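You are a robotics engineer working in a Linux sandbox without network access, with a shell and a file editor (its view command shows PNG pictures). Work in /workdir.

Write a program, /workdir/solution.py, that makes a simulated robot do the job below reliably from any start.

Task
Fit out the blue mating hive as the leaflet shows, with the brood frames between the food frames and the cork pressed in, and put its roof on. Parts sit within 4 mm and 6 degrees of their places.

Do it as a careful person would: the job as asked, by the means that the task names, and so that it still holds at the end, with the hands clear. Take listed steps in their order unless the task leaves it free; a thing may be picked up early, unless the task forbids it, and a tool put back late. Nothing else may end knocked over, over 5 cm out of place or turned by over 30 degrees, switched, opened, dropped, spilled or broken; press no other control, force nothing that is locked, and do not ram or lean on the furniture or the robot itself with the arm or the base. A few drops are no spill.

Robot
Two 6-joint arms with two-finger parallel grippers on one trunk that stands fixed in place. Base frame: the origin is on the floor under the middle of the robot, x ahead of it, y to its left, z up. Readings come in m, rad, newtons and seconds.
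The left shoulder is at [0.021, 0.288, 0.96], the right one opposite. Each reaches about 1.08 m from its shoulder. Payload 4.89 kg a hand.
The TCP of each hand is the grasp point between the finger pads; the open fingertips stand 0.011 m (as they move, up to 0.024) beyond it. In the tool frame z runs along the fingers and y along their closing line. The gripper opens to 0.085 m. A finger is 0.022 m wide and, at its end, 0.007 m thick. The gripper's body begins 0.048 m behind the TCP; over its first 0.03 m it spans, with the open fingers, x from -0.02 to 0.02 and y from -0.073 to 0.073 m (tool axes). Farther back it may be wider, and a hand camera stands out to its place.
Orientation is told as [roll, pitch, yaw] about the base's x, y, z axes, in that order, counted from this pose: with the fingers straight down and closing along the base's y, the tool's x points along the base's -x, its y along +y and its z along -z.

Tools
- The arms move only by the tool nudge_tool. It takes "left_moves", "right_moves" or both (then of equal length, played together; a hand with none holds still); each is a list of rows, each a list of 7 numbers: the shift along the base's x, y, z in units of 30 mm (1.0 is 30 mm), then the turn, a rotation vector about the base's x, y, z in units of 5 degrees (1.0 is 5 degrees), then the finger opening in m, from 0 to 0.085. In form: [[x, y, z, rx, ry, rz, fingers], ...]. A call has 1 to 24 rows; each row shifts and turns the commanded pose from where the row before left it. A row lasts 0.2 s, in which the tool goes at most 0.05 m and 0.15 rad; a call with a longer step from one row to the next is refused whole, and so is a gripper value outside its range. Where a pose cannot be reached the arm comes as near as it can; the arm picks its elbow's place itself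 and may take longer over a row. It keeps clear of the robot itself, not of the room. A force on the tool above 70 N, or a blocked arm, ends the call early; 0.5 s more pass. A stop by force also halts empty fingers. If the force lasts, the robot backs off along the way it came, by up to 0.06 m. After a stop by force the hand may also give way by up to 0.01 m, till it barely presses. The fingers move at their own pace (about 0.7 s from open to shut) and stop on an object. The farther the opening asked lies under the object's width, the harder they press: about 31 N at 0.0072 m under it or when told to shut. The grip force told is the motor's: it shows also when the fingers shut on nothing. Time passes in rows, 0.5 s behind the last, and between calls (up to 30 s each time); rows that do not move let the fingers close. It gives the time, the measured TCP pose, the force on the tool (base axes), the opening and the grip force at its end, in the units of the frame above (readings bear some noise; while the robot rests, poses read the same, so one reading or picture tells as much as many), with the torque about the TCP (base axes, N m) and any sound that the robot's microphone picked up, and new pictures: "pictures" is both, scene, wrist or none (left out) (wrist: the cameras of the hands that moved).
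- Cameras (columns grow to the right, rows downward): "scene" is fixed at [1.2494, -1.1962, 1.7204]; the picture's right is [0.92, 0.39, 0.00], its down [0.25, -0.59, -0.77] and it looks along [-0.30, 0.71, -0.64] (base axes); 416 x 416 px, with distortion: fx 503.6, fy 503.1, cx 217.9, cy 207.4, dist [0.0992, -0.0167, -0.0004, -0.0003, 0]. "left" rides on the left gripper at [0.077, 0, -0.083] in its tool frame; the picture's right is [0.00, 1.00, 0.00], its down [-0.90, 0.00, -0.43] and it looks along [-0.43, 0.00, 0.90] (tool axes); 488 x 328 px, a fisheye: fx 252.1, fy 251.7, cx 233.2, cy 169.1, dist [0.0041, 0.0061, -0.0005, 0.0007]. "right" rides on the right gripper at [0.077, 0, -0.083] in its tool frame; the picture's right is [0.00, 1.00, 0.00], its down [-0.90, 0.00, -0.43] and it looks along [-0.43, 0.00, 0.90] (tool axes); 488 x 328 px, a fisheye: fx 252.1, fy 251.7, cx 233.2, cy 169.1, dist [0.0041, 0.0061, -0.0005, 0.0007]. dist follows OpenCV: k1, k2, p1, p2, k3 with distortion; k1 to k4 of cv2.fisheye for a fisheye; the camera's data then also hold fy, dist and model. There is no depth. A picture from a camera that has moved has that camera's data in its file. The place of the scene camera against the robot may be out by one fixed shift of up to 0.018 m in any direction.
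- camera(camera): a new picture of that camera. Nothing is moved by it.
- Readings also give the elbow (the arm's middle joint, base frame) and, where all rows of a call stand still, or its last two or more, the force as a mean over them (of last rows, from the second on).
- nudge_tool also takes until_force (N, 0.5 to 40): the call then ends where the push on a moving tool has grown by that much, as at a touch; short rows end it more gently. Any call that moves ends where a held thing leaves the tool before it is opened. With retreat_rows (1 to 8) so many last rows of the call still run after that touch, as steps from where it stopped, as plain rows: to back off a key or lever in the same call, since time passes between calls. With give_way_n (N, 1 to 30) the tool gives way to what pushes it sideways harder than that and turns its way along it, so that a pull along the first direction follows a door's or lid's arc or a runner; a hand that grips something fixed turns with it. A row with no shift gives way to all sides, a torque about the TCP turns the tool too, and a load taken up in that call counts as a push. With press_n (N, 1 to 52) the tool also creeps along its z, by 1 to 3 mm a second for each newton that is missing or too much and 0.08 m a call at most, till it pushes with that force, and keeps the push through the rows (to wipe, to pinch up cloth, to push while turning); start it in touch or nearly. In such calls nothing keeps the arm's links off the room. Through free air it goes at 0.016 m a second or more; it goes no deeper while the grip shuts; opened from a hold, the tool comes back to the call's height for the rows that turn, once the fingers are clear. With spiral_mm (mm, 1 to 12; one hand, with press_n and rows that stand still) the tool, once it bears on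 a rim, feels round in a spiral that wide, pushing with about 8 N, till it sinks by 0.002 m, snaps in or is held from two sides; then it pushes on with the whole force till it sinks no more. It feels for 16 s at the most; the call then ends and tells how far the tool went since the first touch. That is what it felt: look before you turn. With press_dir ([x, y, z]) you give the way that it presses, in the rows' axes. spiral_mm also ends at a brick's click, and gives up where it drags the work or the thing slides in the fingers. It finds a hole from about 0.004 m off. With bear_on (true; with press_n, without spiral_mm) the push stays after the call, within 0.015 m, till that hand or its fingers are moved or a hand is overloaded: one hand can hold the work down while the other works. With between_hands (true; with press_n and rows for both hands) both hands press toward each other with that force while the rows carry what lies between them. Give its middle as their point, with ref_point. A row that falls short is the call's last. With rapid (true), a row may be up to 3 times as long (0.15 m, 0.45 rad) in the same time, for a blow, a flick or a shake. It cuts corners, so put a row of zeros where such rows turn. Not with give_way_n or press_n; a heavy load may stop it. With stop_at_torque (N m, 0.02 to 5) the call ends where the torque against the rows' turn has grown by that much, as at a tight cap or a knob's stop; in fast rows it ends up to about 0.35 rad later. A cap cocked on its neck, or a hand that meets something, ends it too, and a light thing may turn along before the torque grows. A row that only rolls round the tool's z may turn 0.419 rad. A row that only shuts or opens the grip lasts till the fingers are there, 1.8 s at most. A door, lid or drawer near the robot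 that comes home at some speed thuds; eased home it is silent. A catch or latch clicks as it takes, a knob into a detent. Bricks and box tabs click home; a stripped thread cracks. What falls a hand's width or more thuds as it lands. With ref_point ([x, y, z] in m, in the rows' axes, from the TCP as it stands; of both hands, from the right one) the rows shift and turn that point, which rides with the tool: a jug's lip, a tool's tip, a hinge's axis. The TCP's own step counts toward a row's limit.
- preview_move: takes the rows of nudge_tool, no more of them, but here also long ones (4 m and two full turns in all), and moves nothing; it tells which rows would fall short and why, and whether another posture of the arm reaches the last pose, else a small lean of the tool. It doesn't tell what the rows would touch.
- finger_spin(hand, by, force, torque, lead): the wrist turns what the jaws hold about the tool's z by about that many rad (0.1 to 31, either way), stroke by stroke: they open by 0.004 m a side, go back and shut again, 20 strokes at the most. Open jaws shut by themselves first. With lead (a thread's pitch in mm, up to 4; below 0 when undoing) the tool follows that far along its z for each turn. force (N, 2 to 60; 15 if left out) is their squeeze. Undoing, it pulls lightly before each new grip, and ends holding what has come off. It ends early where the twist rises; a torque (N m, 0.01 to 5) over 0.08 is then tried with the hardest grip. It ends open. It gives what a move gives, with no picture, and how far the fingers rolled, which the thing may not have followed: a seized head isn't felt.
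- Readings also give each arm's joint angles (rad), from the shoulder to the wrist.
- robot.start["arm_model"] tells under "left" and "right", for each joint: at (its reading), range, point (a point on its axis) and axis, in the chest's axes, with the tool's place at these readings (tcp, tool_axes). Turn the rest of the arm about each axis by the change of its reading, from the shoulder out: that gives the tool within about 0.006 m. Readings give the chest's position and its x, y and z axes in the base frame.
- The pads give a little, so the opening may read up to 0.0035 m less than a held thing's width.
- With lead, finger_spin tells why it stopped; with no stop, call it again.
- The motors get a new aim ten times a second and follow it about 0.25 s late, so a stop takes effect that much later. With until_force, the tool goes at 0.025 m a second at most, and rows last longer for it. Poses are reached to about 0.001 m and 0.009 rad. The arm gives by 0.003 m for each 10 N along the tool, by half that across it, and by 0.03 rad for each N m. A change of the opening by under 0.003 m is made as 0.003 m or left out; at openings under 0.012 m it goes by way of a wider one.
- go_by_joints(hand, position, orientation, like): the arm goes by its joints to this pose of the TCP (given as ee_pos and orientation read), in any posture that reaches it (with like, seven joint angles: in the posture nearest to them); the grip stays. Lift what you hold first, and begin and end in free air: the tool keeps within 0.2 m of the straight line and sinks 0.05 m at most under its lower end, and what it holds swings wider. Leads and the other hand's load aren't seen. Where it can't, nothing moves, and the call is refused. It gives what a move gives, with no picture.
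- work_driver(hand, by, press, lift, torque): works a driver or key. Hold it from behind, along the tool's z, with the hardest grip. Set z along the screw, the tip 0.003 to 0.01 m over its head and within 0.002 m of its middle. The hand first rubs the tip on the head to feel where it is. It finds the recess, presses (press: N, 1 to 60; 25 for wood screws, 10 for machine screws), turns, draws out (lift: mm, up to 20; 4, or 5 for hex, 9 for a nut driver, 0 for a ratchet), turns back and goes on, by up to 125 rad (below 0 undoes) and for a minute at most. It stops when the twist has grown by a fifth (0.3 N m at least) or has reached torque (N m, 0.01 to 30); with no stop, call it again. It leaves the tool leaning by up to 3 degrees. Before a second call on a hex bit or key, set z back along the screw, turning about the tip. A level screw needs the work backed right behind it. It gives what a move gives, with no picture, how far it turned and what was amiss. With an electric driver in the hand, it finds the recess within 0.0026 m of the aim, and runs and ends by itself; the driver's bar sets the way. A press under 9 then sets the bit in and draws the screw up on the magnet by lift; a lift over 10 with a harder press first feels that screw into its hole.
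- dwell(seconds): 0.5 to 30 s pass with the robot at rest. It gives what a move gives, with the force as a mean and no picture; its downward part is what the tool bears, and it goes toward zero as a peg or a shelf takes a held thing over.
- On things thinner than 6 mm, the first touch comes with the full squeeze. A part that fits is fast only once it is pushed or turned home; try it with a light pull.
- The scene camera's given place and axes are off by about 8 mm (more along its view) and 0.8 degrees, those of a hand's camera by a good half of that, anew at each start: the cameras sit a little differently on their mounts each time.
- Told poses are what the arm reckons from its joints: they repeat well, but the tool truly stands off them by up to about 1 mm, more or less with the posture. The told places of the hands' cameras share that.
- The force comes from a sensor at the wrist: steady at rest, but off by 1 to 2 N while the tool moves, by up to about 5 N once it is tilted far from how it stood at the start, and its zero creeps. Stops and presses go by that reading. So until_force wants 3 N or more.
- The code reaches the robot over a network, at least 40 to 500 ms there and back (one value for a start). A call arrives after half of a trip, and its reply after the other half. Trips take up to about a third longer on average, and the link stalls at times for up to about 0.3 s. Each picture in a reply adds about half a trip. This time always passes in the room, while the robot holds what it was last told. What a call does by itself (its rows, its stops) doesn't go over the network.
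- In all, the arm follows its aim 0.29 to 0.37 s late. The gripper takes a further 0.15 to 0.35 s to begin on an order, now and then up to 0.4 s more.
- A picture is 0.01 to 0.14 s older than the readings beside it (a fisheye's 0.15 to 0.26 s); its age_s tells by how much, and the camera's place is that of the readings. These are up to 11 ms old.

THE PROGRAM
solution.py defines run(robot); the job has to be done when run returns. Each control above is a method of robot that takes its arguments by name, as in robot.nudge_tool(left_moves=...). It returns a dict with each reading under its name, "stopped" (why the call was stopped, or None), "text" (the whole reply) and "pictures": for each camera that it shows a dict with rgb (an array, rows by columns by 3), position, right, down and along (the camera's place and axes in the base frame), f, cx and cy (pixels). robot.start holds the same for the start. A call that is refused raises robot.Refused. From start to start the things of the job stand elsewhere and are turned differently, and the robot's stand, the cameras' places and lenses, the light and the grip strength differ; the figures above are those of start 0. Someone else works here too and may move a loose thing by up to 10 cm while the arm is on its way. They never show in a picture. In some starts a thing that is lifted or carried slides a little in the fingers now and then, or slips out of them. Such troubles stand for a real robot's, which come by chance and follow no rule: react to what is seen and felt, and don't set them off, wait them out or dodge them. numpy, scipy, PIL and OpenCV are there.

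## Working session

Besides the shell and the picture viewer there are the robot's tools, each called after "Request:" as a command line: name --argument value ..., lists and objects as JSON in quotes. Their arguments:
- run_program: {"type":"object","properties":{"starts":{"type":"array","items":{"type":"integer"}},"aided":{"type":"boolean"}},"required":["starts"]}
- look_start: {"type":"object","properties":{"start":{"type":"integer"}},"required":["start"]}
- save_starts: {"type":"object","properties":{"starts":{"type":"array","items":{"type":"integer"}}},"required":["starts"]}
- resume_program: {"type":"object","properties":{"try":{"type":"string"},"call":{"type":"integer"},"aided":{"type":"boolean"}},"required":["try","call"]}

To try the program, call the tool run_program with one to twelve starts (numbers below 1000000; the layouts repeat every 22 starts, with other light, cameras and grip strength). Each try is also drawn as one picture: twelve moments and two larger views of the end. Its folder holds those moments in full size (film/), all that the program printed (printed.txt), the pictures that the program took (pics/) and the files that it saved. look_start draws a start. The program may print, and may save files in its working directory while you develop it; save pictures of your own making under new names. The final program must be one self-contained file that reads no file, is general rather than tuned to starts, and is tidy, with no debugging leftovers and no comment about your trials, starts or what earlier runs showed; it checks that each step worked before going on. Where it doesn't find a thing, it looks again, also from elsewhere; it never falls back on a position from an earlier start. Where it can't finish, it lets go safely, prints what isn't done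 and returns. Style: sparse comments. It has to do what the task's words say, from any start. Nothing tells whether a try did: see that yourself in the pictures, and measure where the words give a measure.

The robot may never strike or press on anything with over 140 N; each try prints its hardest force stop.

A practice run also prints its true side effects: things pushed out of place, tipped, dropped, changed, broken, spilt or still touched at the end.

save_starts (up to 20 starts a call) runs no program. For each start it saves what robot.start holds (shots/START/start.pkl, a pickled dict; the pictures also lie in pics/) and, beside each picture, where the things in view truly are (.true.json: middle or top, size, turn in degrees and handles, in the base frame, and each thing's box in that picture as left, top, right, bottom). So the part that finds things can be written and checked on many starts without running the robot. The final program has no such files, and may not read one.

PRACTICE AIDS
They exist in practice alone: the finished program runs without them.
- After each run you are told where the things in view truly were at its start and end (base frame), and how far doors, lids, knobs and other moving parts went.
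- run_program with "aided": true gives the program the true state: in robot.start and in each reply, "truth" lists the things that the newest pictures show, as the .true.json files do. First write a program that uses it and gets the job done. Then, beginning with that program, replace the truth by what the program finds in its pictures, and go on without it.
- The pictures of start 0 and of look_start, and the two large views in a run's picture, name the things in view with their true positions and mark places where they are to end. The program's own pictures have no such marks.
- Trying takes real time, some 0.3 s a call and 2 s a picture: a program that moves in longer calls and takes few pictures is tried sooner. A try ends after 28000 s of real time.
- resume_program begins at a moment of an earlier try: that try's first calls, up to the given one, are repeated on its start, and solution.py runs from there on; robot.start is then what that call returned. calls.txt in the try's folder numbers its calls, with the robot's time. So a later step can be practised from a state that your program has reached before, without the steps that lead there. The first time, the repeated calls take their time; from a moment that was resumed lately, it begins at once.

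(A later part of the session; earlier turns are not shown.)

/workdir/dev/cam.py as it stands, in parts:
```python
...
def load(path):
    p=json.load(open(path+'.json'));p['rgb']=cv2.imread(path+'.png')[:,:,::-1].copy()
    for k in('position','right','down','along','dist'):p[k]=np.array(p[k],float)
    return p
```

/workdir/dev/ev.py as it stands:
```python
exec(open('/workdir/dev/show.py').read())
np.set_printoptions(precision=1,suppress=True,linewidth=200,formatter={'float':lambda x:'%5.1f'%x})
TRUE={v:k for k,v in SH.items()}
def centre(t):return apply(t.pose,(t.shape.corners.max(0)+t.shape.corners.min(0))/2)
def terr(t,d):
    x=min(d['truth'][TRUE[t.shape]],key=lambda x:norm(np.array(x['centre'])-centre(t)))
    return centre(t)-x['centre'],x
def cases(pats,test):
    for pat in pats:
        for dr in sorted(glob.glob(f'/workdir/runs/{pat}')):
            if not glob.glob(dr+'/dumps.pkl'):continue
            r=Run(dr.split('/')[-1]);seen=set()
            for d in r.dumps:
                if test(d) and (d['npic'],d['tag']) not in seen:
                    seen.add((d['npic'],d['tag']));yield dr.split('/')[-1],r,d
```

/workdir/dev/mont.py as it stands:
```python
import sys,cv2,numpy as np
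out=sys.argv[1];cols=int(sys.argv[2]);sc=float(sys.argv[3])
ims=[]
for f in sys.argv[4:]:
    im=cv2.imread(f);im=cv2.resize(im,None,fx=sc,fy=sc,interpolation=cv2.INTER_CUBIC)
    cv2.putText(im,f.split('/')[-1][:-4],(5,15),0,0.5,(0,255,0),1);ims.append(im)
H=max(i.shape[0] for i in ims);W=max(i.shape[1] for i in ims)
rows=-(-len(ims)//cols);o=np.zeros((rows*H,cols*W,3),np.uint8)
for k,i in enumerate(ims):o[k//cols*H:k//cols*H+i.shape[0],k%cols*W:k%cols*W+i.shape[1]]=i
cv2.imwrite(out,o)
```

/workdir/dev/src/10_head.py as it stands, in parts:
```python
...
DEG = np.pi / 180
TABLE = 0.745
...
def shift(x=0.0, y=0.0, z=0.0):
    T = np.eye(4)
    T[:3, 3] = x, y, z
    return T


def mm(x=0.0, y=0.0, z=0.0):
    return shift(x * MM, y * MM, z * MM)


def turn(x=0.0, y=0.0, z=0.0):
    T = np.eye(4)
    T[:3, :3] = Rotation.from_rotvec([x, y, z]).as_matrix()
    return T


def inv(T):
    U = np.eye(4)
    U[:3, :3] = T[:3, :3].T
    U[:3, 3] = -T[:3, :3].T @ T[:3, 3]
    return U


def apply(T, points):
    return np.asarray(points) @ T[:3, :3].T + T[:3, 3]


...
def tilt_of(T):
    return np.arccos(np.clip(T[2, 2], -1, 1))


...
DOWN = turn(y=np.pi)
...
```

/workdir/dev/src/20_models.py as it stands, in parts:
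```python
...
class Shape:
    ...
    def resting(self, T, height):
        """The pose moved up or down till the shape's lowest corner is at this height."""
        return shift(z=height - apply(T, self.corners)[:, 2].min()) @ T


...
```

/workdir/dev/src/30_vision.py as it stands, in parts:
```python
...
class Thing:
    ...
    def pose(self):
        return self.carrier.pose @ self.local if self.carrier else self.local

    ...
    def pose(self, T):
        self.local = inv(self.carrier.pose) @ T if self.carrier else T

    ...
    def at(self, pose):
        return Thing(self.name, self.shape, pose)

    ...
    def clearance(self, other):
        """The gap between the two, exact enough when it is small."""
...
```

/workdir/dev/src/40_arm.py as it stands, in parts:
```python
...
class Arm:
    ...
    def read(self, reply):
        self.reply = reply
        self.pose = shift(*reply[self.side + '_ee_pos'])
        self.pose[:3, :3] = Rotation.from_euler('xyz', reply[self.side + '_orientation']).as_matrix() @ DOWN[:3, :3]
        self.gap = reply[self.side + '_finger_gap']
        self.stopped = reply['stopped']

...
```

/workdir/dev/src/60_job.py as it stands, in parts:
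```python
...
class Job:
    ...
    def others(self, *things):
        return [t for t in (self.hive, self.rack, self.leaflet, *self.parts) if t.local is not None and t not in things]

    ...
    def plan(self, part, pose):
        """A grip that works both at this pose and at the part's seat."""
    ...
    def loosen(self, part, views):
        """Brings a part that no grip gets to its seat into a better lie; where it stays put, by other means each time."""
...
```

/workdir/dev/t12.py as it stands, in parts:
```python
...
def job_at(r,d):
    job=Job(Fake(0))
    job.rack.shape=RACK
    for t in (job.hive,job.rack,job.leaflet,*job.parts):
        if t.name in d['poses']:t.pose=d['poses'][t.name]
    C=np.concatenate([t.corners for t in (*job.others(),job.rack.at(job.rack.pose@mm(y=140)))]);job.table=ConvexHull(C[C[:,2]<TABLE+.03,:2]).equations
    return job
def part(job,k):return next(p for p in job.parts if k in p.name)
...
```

View /tmp/m.png

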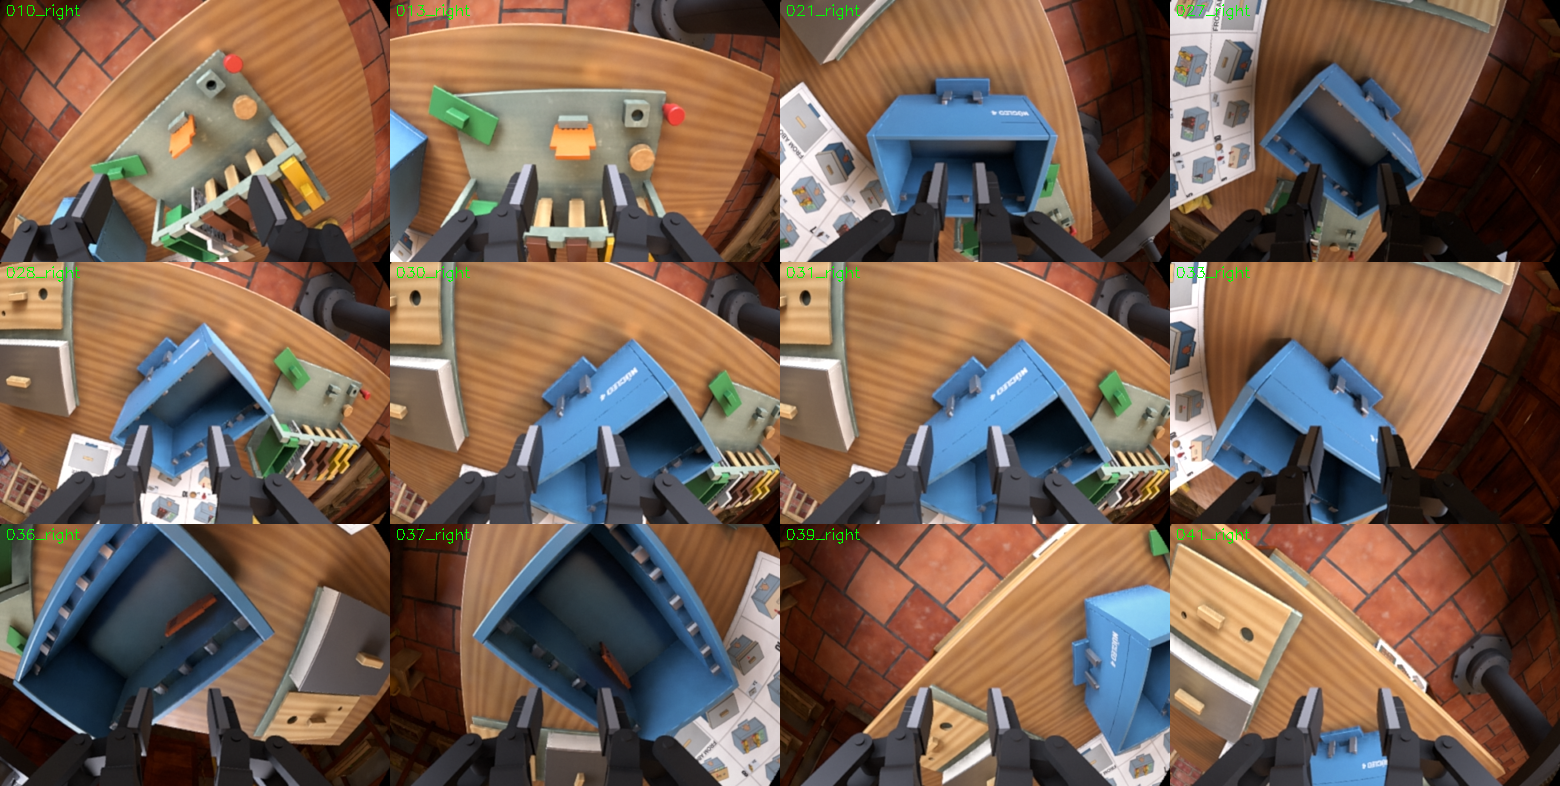

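View /workdir/runs/044_start239/film.png

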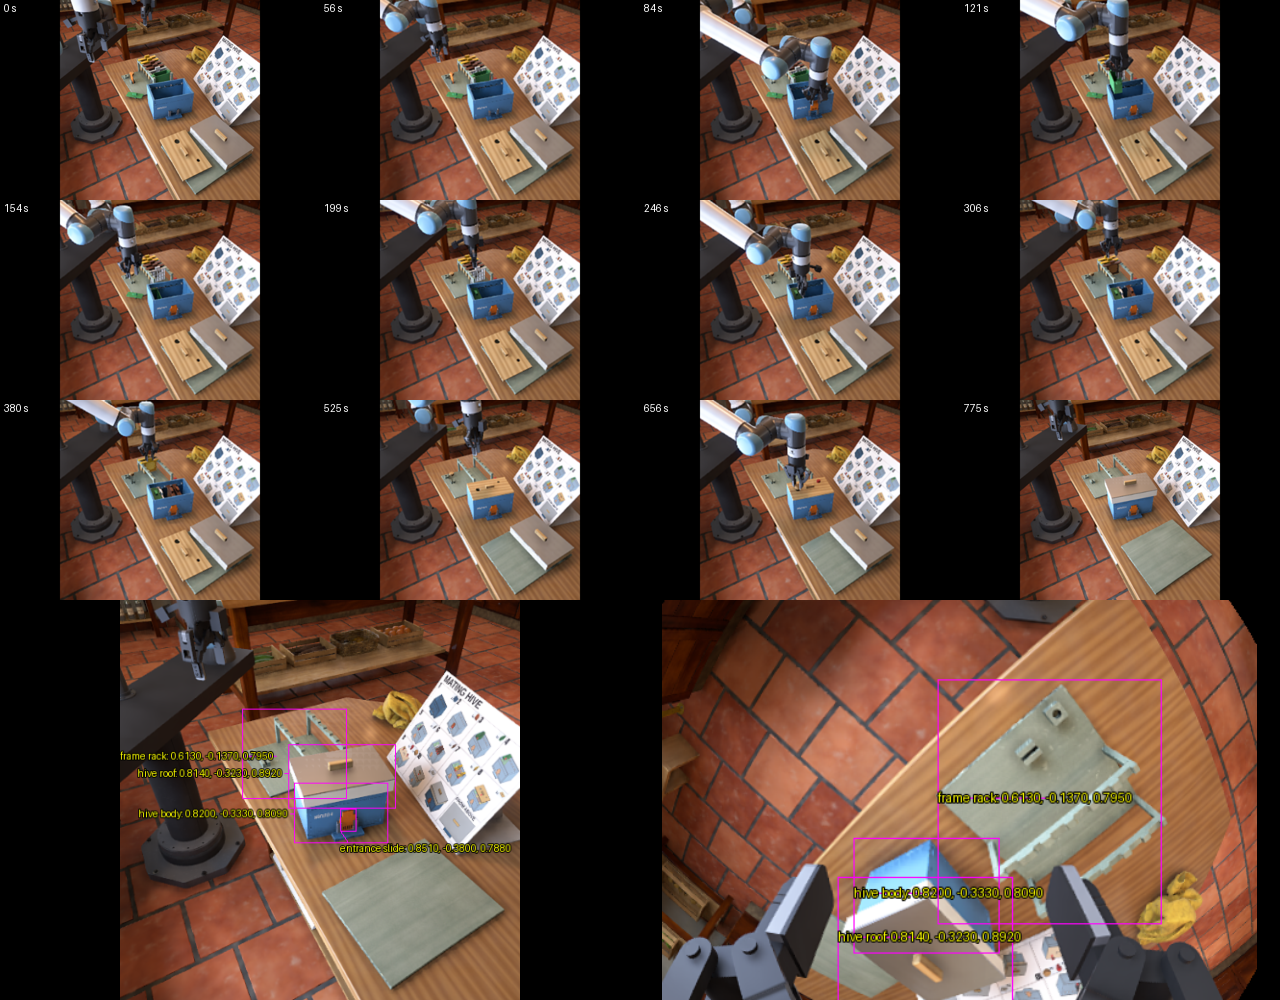

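```bash
cd /workdir && for s in 237 238 239 240 241 242 243 244 245 247 248; do echo -n "$s pics: $(ls runs/044_start$s/pics/*.png | wc -l) gaps:"; awk '{t=$2; if (t-p>14 && $1>9) printf " %s@%d(%d)", $1,t,t-p; p=t} END {print ""}' runs/044_start$s/calls.txt; done; python3 - <<'E'
import cv2,numpy as np,glob
for name,ss in (('a',(238,240,243)),('b',(244,248,239))):
    rows=[]
    for s in ss:
        fs=sorted(glob.glob(f'/workdir/runs/044_start{s}/pics/*right.png'))[6:]
        ims=[]
        for f in fs:
            im=cv2.resize(cv2.imread(f),(122,82),interpolation=cv2.INTER_AREA)
            cv2.putText(im,f.split('/')[-1][:3],(2,10),0,0.38,(0,255,0),1); ims.append(im)
        while len(ims)%16: ims.append(np.zeros_like(ims[0]))
        rows+= [np.hstack(ims[i:i+16]) for i in range(0,len(ims),16)]+[np.full((8,122*16,3),255,np.uint8)]
    cv2.imwrite(f'/tmp/{name}.png',np.vstack(rows))
E
```

```text
237 pics: 86 gaps:
238 pics: 101 gaps:
239 pics: 83 gaps:
240 pics: 104 gaps: 31@141(27) 34@169(19) 234@700(32) 239@751(33)
241 pics: 78 gaps:
242 pics: 76 gaps:
243 pics: 95 gaps: 205@507(14) 297@766(17)
244 pics: 102 gaps: 193@543(34) 243@662(22) 248@697(18)
245 pics: 82 gaps: 258@728(17)
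247 pics: 72 gaps:
248 pics: 99 gaps: 275@807(30) 281@850(21)
```

View /tmp/a.png

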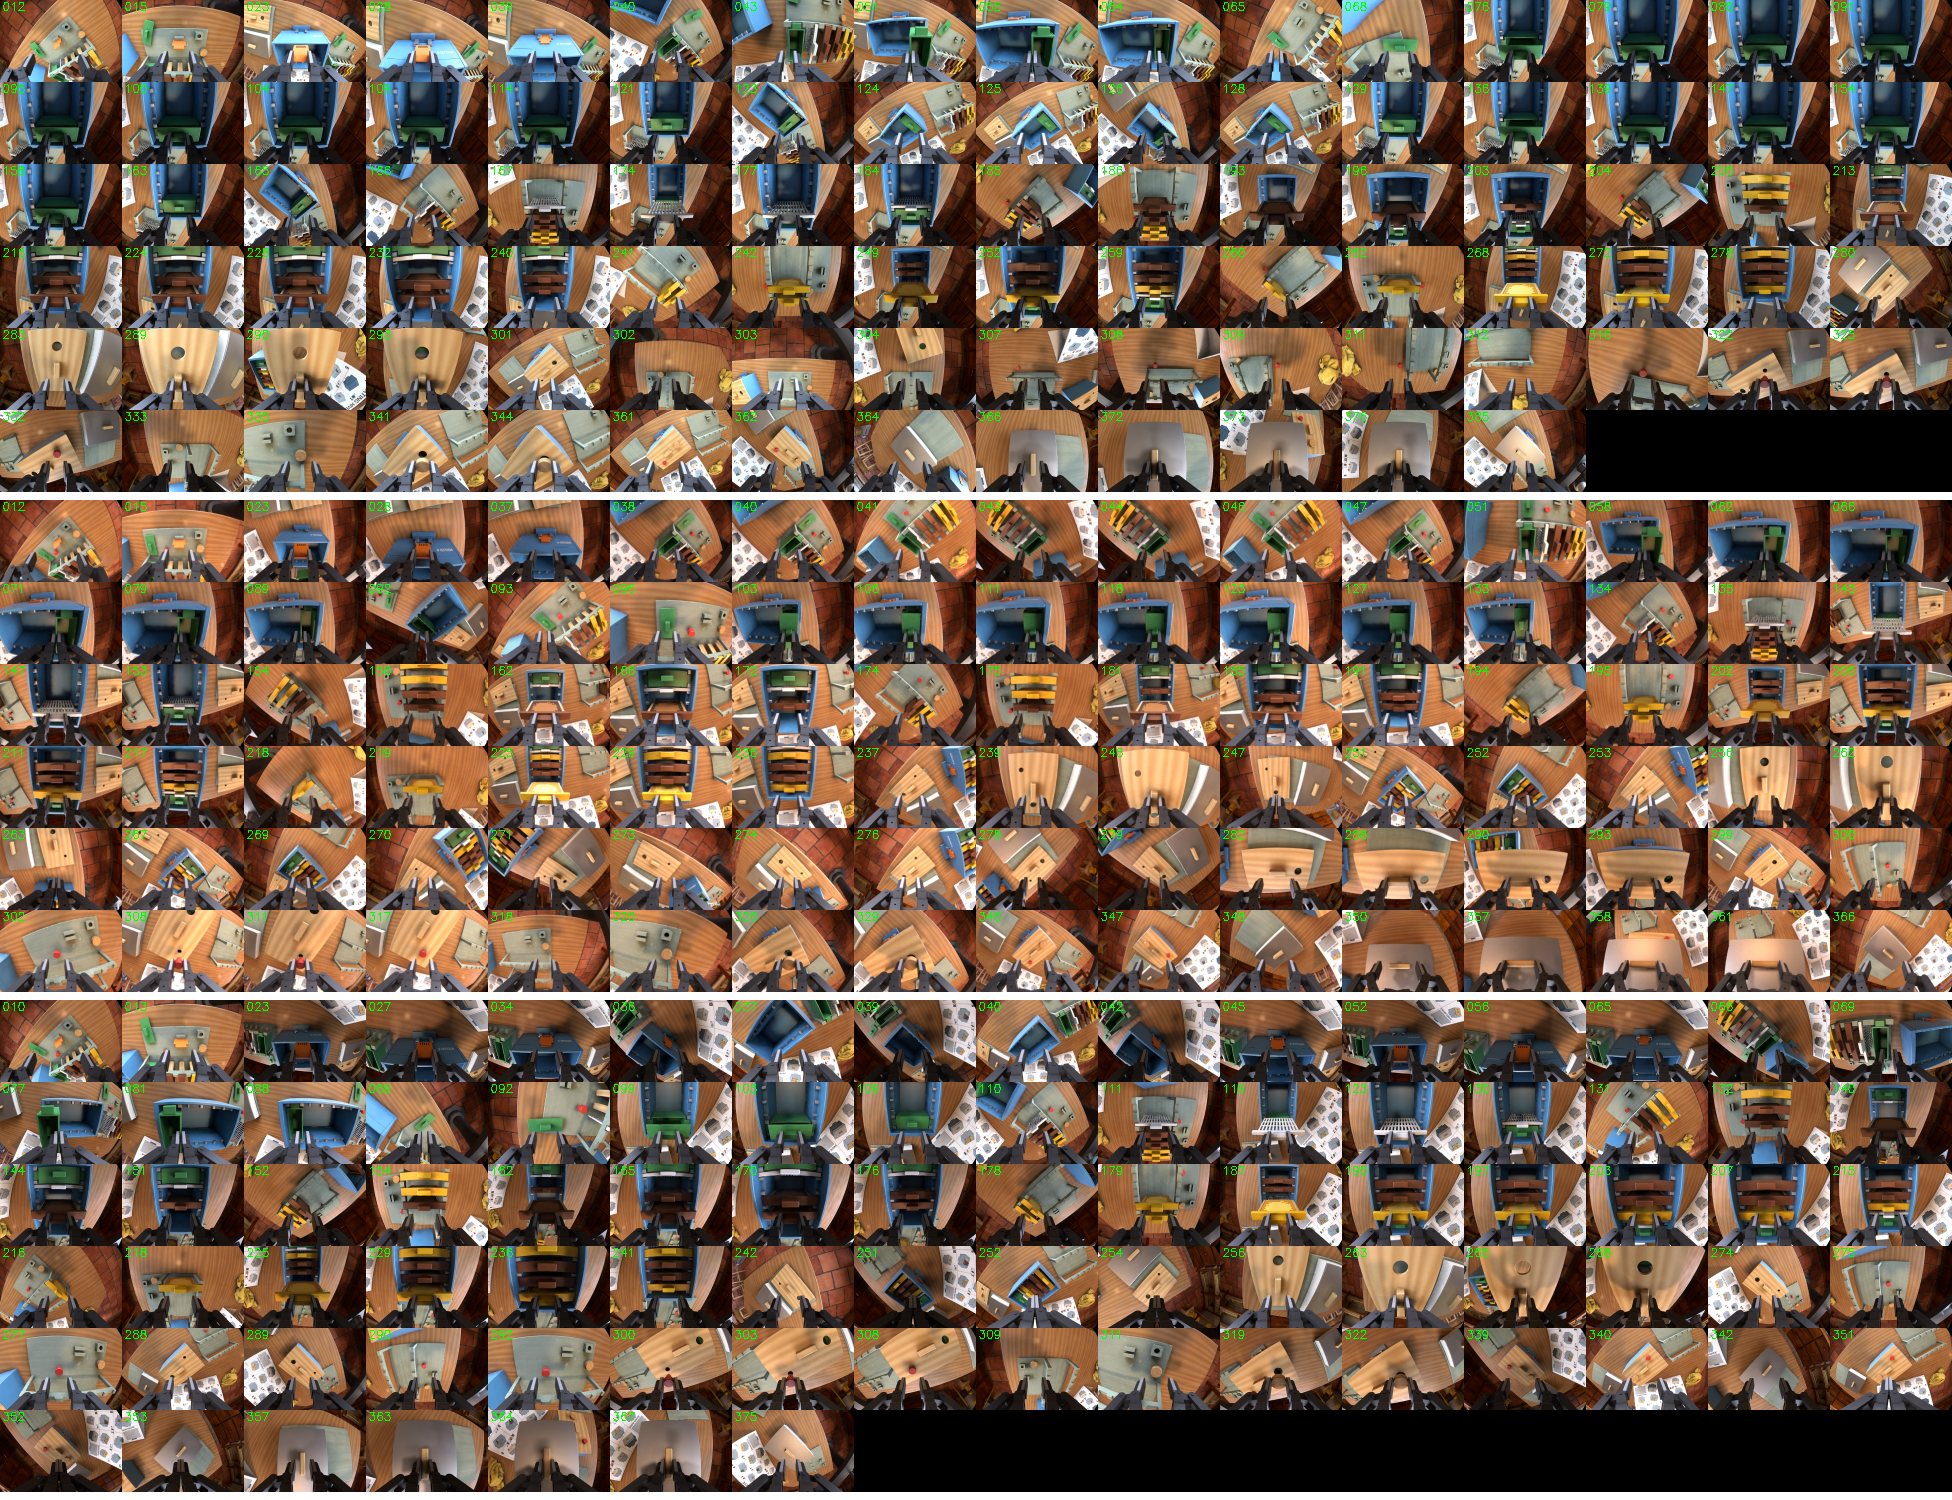

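View /tmp/b.png

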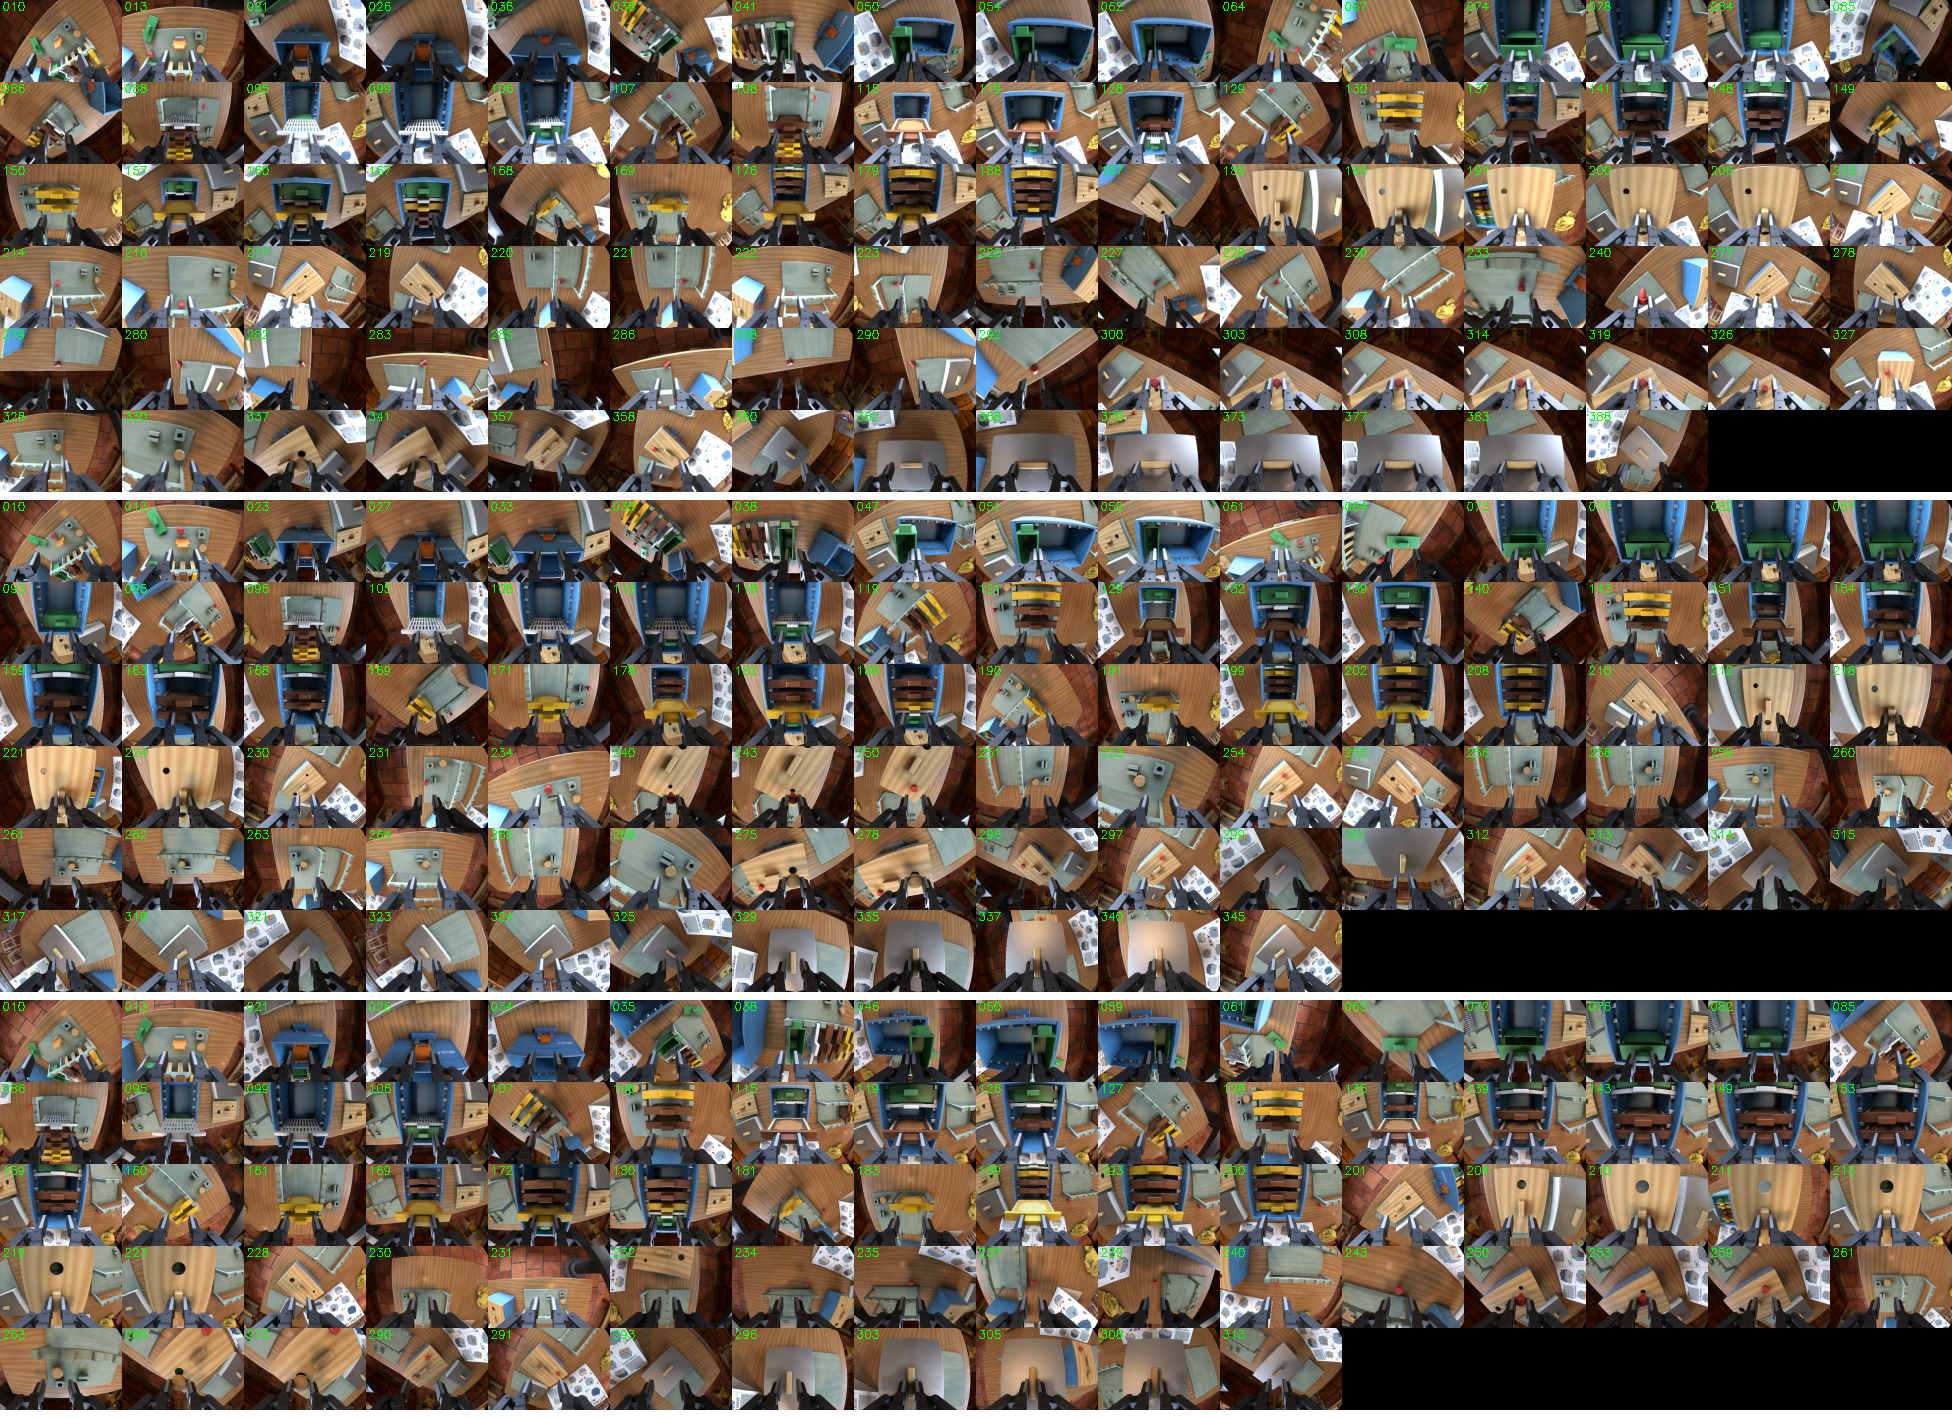

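```bash
cd /workdir && cat dev/t37.py; sed -n 1,60p dev/show.py; nproc
```

```text
__name__='x';exec(open('/workdir/dev/t12.py').read())
class Acted(Exception):pass
for a in sys.argv[1:]:
    n,c,k=a.split(':');r=Run(n);d=r.get(int(c),'found');job=job_at(r,d);p=part(job,k);p.tumbled=True;P0=p.pose;R=job.rack.pose[:3,:3]
    def take(part,plan,views):raise Acted(f'take {tuple(plan.kind[0])} {plan.kind[1]} bends {len(plan.windings)}')
    def travel(T,**k):
        f=sys._getframe(1);raise Acted(f"{f.f_code.co_name} way {(f.f_locals['way']@R*1000)[:2]} hand {(inv(job.rack.pose)@T)[:3,3]*1000} tilt {int(tilt_of(T@DOWN)/DEG)}")
    job.take,job.travel=take,travel;print(a,apply(inv(job.rack.pose),p.middle)*1000)
    for i in range(3):
        t=time.time()
        try:o=job.loosen(p,[])
        except Acted as e:o=e
        print('  ',i,o,'%.0fs'%(time.time()-t),flush=True)
        if o is False:break
import sys,glob,json,importlib;sys.path.insert(0,'/workdir/dev');sys.path.insert(0,'/workdir')
import numpy as np,cv2
exec(open('/workdir/dev/src/10_head.py').read())
for f in sorted(glob.glob('/workdir/dev/src/[2-8]*.py')):exec(compile(open(f).read(),f,'exec'))
from cam import load
from truth import truth
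def tile(ims,cols,out='/workdir/view/m.png'):
    H=max(i.shape[0] for i in ims);W=max(i.shape[1] for i in ims)
    rows=-(-len(ims)//cols);o=np.zeros((rows*H,cols*W,3),np.uint8)
    for k,i in enumerate(ims):o[k//cols*H:k//cols*H+i.shape[0],k%cols*W:k%cols*W+i.shape[1]]=i
    cv2.imwrite(out,o)
SH={'hive body':HIVE,'frame feeder':FEEDER,'queen excluder':EXCLUDER,'food frame':FOOD,'brood frame':BROOD,'feeder lid':LID,'entrance slide':SLIDE,'inner cover':COVER,'queen cell holder':HOLDER,'hive roof':ROOF,'vent cork':CORK,'frame rack':RACK}
def tpose(t):
    s=SH[t['name']];c=(s.corners.max(0)+s.corners.min(0))/2
    if t['name']=='frame rack':c[:2]=0
    return shift(*t['centre'])@turn(z=t['yaw']*DEG)@shift(*-c)
CAM=np.eye(4);CAM[:3,:3]=np.array([[0,1,0],[-0.9025,0,-0.4307],[-0.4307,0,0.9025]]).T;CAM[:3,3]=0.077,0,-0.083
def view_of(path,mount=None,gap=85):
    p=load(path);v=View(p,mount)
    if 'scene' not in path:v.hands=[Thing('hand',gripper(gap),v.told@inv(CAM))]
    return v
def rundir(s):return sorted(glob.glob(f'/workdir/runs/01[01]_start{s}'))[0]
def survey(s,mount):return [view_of(f[:-4],mount) for f in sorted(glob.glob(rundir(s)+'/pics/*_right.png'))[1:]]
def things_of(s):
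    out={}
    for t in sorted(truth(s%22),key=lambda t:t['centre'][0]):
        if t['name'] in SH:
            n=t['name']+('2' if t['name'] in out else '')
            out[n]=Thing(n,SH[t['name']],tpose(t));out[n].truth=t
    return out
def draw(view,things,others=(),z=3,pad=15,crop=True,dots=True):
    im=cv2.resize(view.rgb[:,:,::-1].astype(np.uint8),None,fx=z,fy=z,interpolation=cv2.INTER_CUBIC);U=[]
    for t in things:
        E=t.shape.edges;P=apply(t.pose,E[:,:3]);R=t.pose[:3,:3];ray=P-view.pose[:3,3]
        n,m=E[:,6:9]@R.T,E[:,9:12]@R.T;a,b=(n*ray).sum(1)<0,(m*ray).sum(1)<0
        k=(a!=b)|a&((n*m).sum(1)<.7)
        h=view.hands
        if t in h:view.hands=[]
        k[k]=view.shows(P[k],t,[o for o in others if o.name!=t.name]);view.hands=h
        uv=(view.project(P[k])+.5)*z-.5;U.append(uv)
        for (u,v),o in zip(uv,(a!=b)[k]):
            if dots:im[int(round(v)):int(round(v))+2,int(round(u)):int(round(u))+2]=(255,0,255) if o else (0,255,255)
    U=np.concatenate(U)
    if crop and len(U):
        a=np.maximum(U.min(0)-pad*z,0).astype(int);b=(U.max(0)+pad*z).astype(int);im=im[a[1]:b[1],a[0]:b[0]]
    return im
def err(a,b):
    d=departure(inv(b)@a);return np.r_[d[:3]/MM,d[3:]/DEG]
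np.set_printoptions(precision=2,suppress=True,linewidth=200)
import pickle
NAMES={p.name:p.shape for p in kit(None)};NAMES.update(hive=HIVE,rack=RACK,leaflet=LEAFLET)
class Run:
    def __init__(s,pat):
        s.dir=sorted(glob.glob(f'/workdir/runs/*{pat}'))[-1];s.dumps=pickle.load(open(s.dir+'/dumps.pkl','rb'))
        s.pics=[(f[:-5],json.load(open(f))) for f in sorted(glob.glob(s.dir+'/pics/*_right.json'))]
    def get(s,call,tag=''):
        return [d for d in s.dumps if d['call']==call and tag in d['tag']][-1]
    def view(s,d):
        c=d['tool']@CAM
        if 'npic' in d:f=s.pics[d['npic']][0]
2
```

```bash
cd /workdir && cat dev/t12.py | head -30; cat > dev/t38.py <<'E'
__name__='x';exec(open('/workdir/dev/t12.py').read())
class Acted(Exception):pass
k=sys.argv[1]; rng=np.random.default_rng(int(sys.argv[2]))
runs=sorted(glob.glob('/workdir/runs/031*'))
for i in range(int(sys.argv[3])):
    r=Run(runs[rng.integers(len(runs))].split('/')[-1])
    d=[d for d in r.dumps if 'found' in d['tag'] and k in d['tag']][0]
    job=job_at(r,d);p=part(job,k);p.home=p.pose;p.tumbled=True
    rest=turn(x=rng.choice([-1,1])*np.pi/2) if k=='entrance slide' else np.eye(4)
    while True:
        loc=mm(rng.uniform(-40 if 'lid' in k else -80,80),rng.uniform(-40,40),0)@turn(z=rng.uniform(0,7))@rest@shift(*-p.shape.middle)
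        p.pose=p.shape.resting(job.hive.pose@loc,TABLE+0.010)
        if all(p.at(mm(z=3)@p.pose).clearance(o)>0.001 for o in job.others(p)):break
    def take(part,plan,views):raise Acted(f'take {tuple(plan.kind[0])} {plan.kind[1]} bends {len(plan.windings)}')
    def travel(T,**kw):
        f=sys._getframe(1);raise Acted(f"{f.f_code.co_name} way {(f.f_locals['way']@job.hive.pose[:3,:3]*1000)[:2]} tilt {int(tilt_of(T@DOWN)/DEG)}")
    job.take,job.travel=take,travel
    t=time.time()
    try:o='plan' if job.plan(p,p.pose) else job.loosen(p,[])
    except Acted as e:o=e
    print(apply(inv(job.hive.pose),p.middle)*1000,int(np.degrees(np.arctan2(loc[1,0],loc[0,0]))),o,'%.0fs'%(time.time()-t),flush=True)
E
(timeout 150 python3 dev/t38.py 'entrance slide' 1 10 > /tmp/s.txt 2>&1 &) ; timeout 150 python3 dev/t38.py 'feeder lid' 2 10; sleep 1; echo; cat /tmp/s.txt
```

```text
exec(open('/workdir/dev/ev.py').read())
import time
class Fake:
    def __init__(s,n):s.start=pickle.load(open(f'/workdir/shots/{n}/start.pkl','rb'))
def job_at(r,d):
    job=Job(Fake(0))
    job.rack.shape=RACK
    for t in (job.hive,job.rack,job.leaflet,*job.parts):
        if t.name in d['poses']:t.pose=d['poses'][t.name]
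    C=np.concatenate([t.corners for t in (*job.others(),job.rack.at(job.rack.pose@mm(y=140)))]);job.table=ConvexHull(C[C[:,2]<TABLE+.03,:2]).equations
    return job
def part(job,k):return next(p for p in job.parts if k in p.name)
if __name__=='__main__':
    r=Run('021_start1');d=r.get(241);job=job_at(r,d);c=part(job,'cork')
    t=time.time();pl=job.plan(c,c.pose);print(pl and tilt_of(pl.grasp@DOWN)/DEG,time.time()-t)
    V=[r.view(r.get(k)) for k in (293,294,295,296)];d=r.get(295);job=job_at(r,d);c=part(job,'cork')
    for rad in (0.03,0.2):
        t=time.time();R=job.rummage(c,V,c.middle,rad);print(time.time()-t)
        for s,P,tum in R[:4]:print('%.2f'%s,tum,terr(c.at(P),d)[0]*1000,tilt_of(P)/DEG)
def last_views(r,d,n):
    V=[]
    for k in range(d['npic']-n+1,d['npic']+1):V.append(view_of(r.pics[k][0],d['mount'].copy(),round(d['gap']*1000)))
    return V

Traceback (most recent call last):
  File "/workdir/dev/t38.py", line 7, in <module>
    d=[d for d in r.dumps if 'found' in d['tag'] and k in d['tag']][0]
      ~~~~~~~~~~~~~~~~~~~~~~~~~~~~~~~~~~~~~~~~~~~~~~~~~~~~~~~~~~~~~^^^
IndexError: list index out of range
Traceback (most recent call last):
  File "/workdir/dev/t38.py", line 7, in <module>
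    d=[d for d in r.dumps if 'found' in d['tag'] and k in d['tag']][0]
      ~~~~~~~~~~~~~~~~~~~~~~~~~~~~~~~~~~~~~~~~~~~~~~~~~~~~~~~~~~~~~^^^
IndexError: list index out of range
```

```bash
cd /workdir && cat dev/t23.py; python3 - <<'E'
import pickle
d=pickle.load(open('/workdir/runs/031_start168/dumps.pkl','rb'))
print([(x['call'],x['tag']) for x in d[:16]])
E
```

```text
# ways of all nominal plans
__name__='x';exec(open('/workdir/dev/t12.py').read())
import collections
C=collections.Counter();T=0
_g=Job.grips;N=[0]
def grips(self,*a):
    for p in _g(self,*a):N[0]+=1;yield p
Job.grips=grips
for dr in sorted(sum((glob.glob('/workdir/runs/'+p) for p in sys.argv[1].split(',')),[])):
    r=Run(dr.split('/')[-1]);done=set()
    for d in r.dumps:
        if d['tag'].startswith('hold') and d['held'] not in done:
            done.add(d['held']);e=[q for q in r.dumps if q['tag']=='match '+d['held'] and q['call']<d['call']][-1]
            job=job_at(r,e);p=next(p for p in job.parts if p.name==d['held']);t=time.time();N[0]=0;pl=job.plan(p,p.pose);t=time.time()-t;T+=t
            k='none' if pl is None else 'up' if norm(pl.way)<.031 else 'slant';C[k]+=1
            if k!='up' or N[0]>15 or t>2:print(dr[14:],e['call'],p.name,k,N[0],'%.0fs'%t,'tilt %.0f'%(tilt_of(p.pose)/DEG),pl and pl.way*1000,flush=True)
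print(C,T)
[(6, 'match rack'), (6, 'match entrance slide'), (6, 'match feeder'), (6, 'match feeder lid'), (6, 'match queen excluder'), (6, 'match first brood frame'), (6, 'match second brood frame'), (6, 'match first food frame'), (6, 'match second food frame'), (6, 'match inner cover'), (6, 'match queen cell holder'), (6, 'match cork'), (6, 'match roof'), (7, 'match entrance slide'), (9, 'match entrance slide'), (9, 'match entrance slide')]
```

```bash
cd /workdir && sed -i "s/if 'found' in d\['tag'\] and k in d\['tag'\]\]\[0\]/if d['tag']=='match '+k][1]/" dev/t38.py; (timeout 120 python3 dev/t38.py 'entrance slide' 1 10 > /tmp/s.txt 2>&1 &) ; timeout 120 python3 dev/t38.py 'feeder lid' 2 10; sleep 1; echo; cat /tmp/s.txt
```

```text
[ 32.0  18.3  21.3] 75 plan 4s
[-33.4 -18.0  21.3] -96 False 78s

[ -2.6  -6.1  12.1] -28 False 30s
[ -3.6  -3.7  12.1] 53 drag way [-39.9   2.0] tilt 4 14s
[ -6.3  -1.2  12.2] 33 drag way [ 40.0  -1.0] tilt 0 15s
[ 47.0   3.3  12.0] 111 False 42s
[ 60.8   0.8  12.0] -155 drag way [-40.0  -1.2] tilt 20 11s
```

```bash
cd /workdir && p=runs/044_start240/pics; python3 dev/mont.py /tmp/m.png 4 0.85 $p/239_right.png $p/245_right.png $p/247_right.png $p/253_right.png $p/256_right.png $p/262_right.png $p/263_right.png $p/270_right.png $p/282_right.png $p/289_right.png runs/044_start239/pics/259_right.png runs/044_start239/pics/291_right.png; sed -n 196,232p runs/044_start240/calls.txt | tr '\n' ';'; python3 - <<'E'
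import json,numpy as np
for k in (239,245,247,256,262,263,282,289,290):
    j=json.load(open(f'/workdir/runs/044_start240/pics/{k}_right.json')); print(k,np.round(j['position'],3),np.round(j['along'],2))
E
```

```text
196 563.6 s nudge_tool;197 565.7 s nudge_tool;198 567.5 s nudge_tool;199 569.6 s nudge_tool;200 573.4 s nudge_tool;201 577.1 s nudge_tool;202 581.6 s nudge_tool;203 583.5 s nudge_tool;204 584.5 s nudge_tool;205 587.6 s nudge_tool;206 590.0 s nudge_tool;207 591.5 s nudge_tool;208 592.8 s nudge_tool;209 594.7 s nudge_tool;210 596.7 s nudge_tool;211 599.0 s nudge_tool;212 600.7 s nudge_tool;213 606.1 s nudge_tool;214 610.8 s nudge_tool;215 614.6 s nudge_tool;216 620.5 s nudge_tool;217 625.0 s nudge_tool;218 626.9 s nudge_tool;219 628.0 s nudge_tool;220 630.9 s nudge_tool;221 633.2 s nudge_tool;222 634.7 s nudge_tool;223 636.0 s nudge_tool;224 638.2 s nudge_tool;225 640.2 s nudge_tool;226 642.4 s nudge_tool;227 644.1 s nudge_tool;228 647.4 s nudge_tool;229 652.1 s nudge_tool;230 655.8 s nudge_tool;231 660.5 s nudge_tool;232 666.4 s nudge_tool;239 [ 0.876 -0.587  0.92 ] [ 0.3  -0.31 -0.9 ][ WARN:0@0.028] global loadsave.cpp:275 findDecoder imread_('runs/044_start240/pics/245_right.png'): can't open/read file: check file path/integrity
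Traceback (most recent call last):
  File "/workdir/dev/mont.py", line 5, in <module>
    im=cv2.imread(f);im=cv2.resize(im,None,fx=sc,fy=sc,interpolation=cv2.INTER_CUBIC)
                        ~~~~~~~~~~^^^^^^^^^^^^^^^^^^^^^^^^^^^^^^^^^^^^^^^^^^^^^^^^^^^
cv2.error: OpenCV(4.12.0) /io/opencv/modules/imgproc/src/resize.cpp:4208: error: (-215:Assertion failed) !ssize.empty() in function 'resize'

Traceback (most recent call last):
  File "<stdin>", line 3, in <module>
FileNotFoundError: [Errno 2] No such file or directory: '/workdir/runs/044_start240/pics/245_right.json'
```

View /tmp/m.png

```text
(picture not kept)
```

```bash
cd /workdir && f=$(ls runs/044_start240/pics/*right.png | awk -F/ '{split($NF,a,"_"); n=a[1]+0; if ((n>=239 && n<=247)||(n>=253 && n<=263)||n==270||(n>=282&&n<=289)) print}'); echo $f | tr ' ' '\n' | wc -l; python3 dev/mont.py /tmp/m2.png 4 0.85 $f runs/044_start239/pics/259_right.png runs/044_start239/pics/291_right.png; python3 - $f <<'E'
import json,sys,numpy as np
for f in sys.argv[1:]:
    j=json.load(open(f[:-3]+'json')); print(f[-13:-10],np.round(j['position'],3),np.round(j['along'],2))
E
```

```text
10
239 [ 0.876 -0.587  0.92 ] [ 0.3  -0.31 -0.9 ]
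246 [ 0.877 -0.586  0.902] [ 0.3  -0.31 -0.9 ]
247 [ 0.87  -0.567  1.017] [ 0.31 -0.34 -0.89]
253 [ 0.77  -0.61   1.026] [ 0.5  -0.07 -0.86]
256 [ 0.963 -0.694  0.92 ] [-0.25  0.33 -0.91]
262 [ 0.966 -0.694  0.903] [-0.28  0.34 -0.9 ]
263 [ 0.909 -0.648  1.029] [-0.18  0.39 -0.9 ]
270 [ 0.728 -0.532  1.022] [ 0.49 -0.15 -0.86]
282 [ 0.976 -0.586  0.916] [-0.32 -0.27 -0.91]
288 [ 0.978 -0.586  0.901] [-0.33 -0.27 -0.9 ]
```

View /tmp/m2.png

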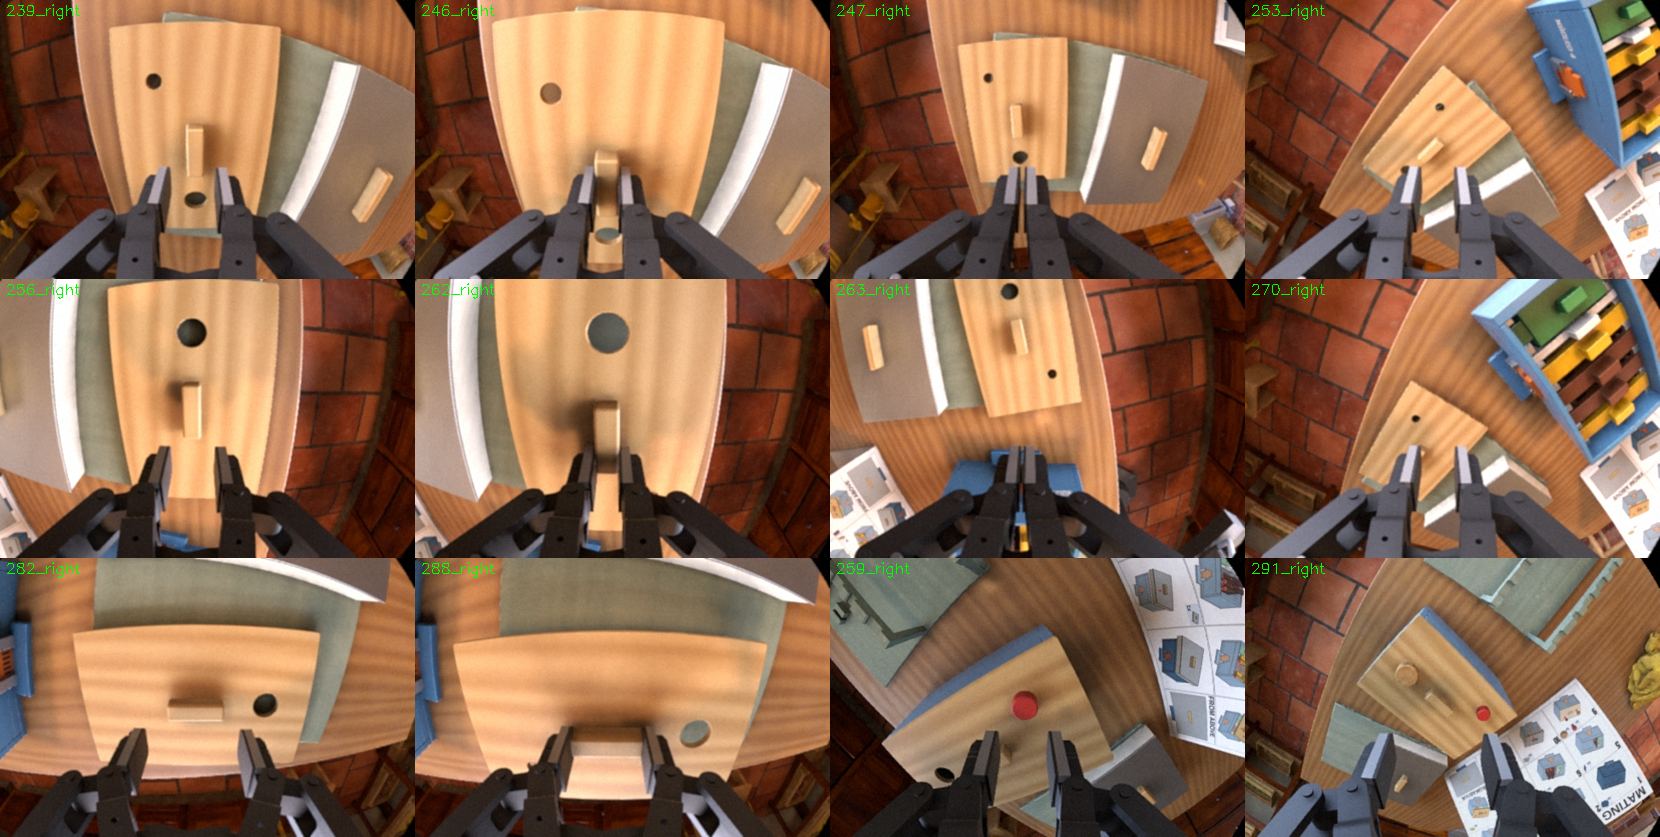

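```bash
cd /workdir && cmp solution.py runs/044_start248/solution.py && cmp solution.py runs/043_start225/solution.py && echo "identical to tested file"; grep -nE "open\(|pickle|truth|imwrite|print\(|sleep" solution.py; cat runs/044_*/printed.txt
```

```text
identical to tested file
1608:        print(f'Stopped: {reason}. Not fitted: {", ".join(part.name for part in left)}.')
Stopped: no grip reaches the entrance slide. Not fitted: entrance slide, feeder, feeder lid, queen excluder, first brood frame, second brood frame, first food frame, second food frame, inner cover, queen cell holder, cork, roof.
```

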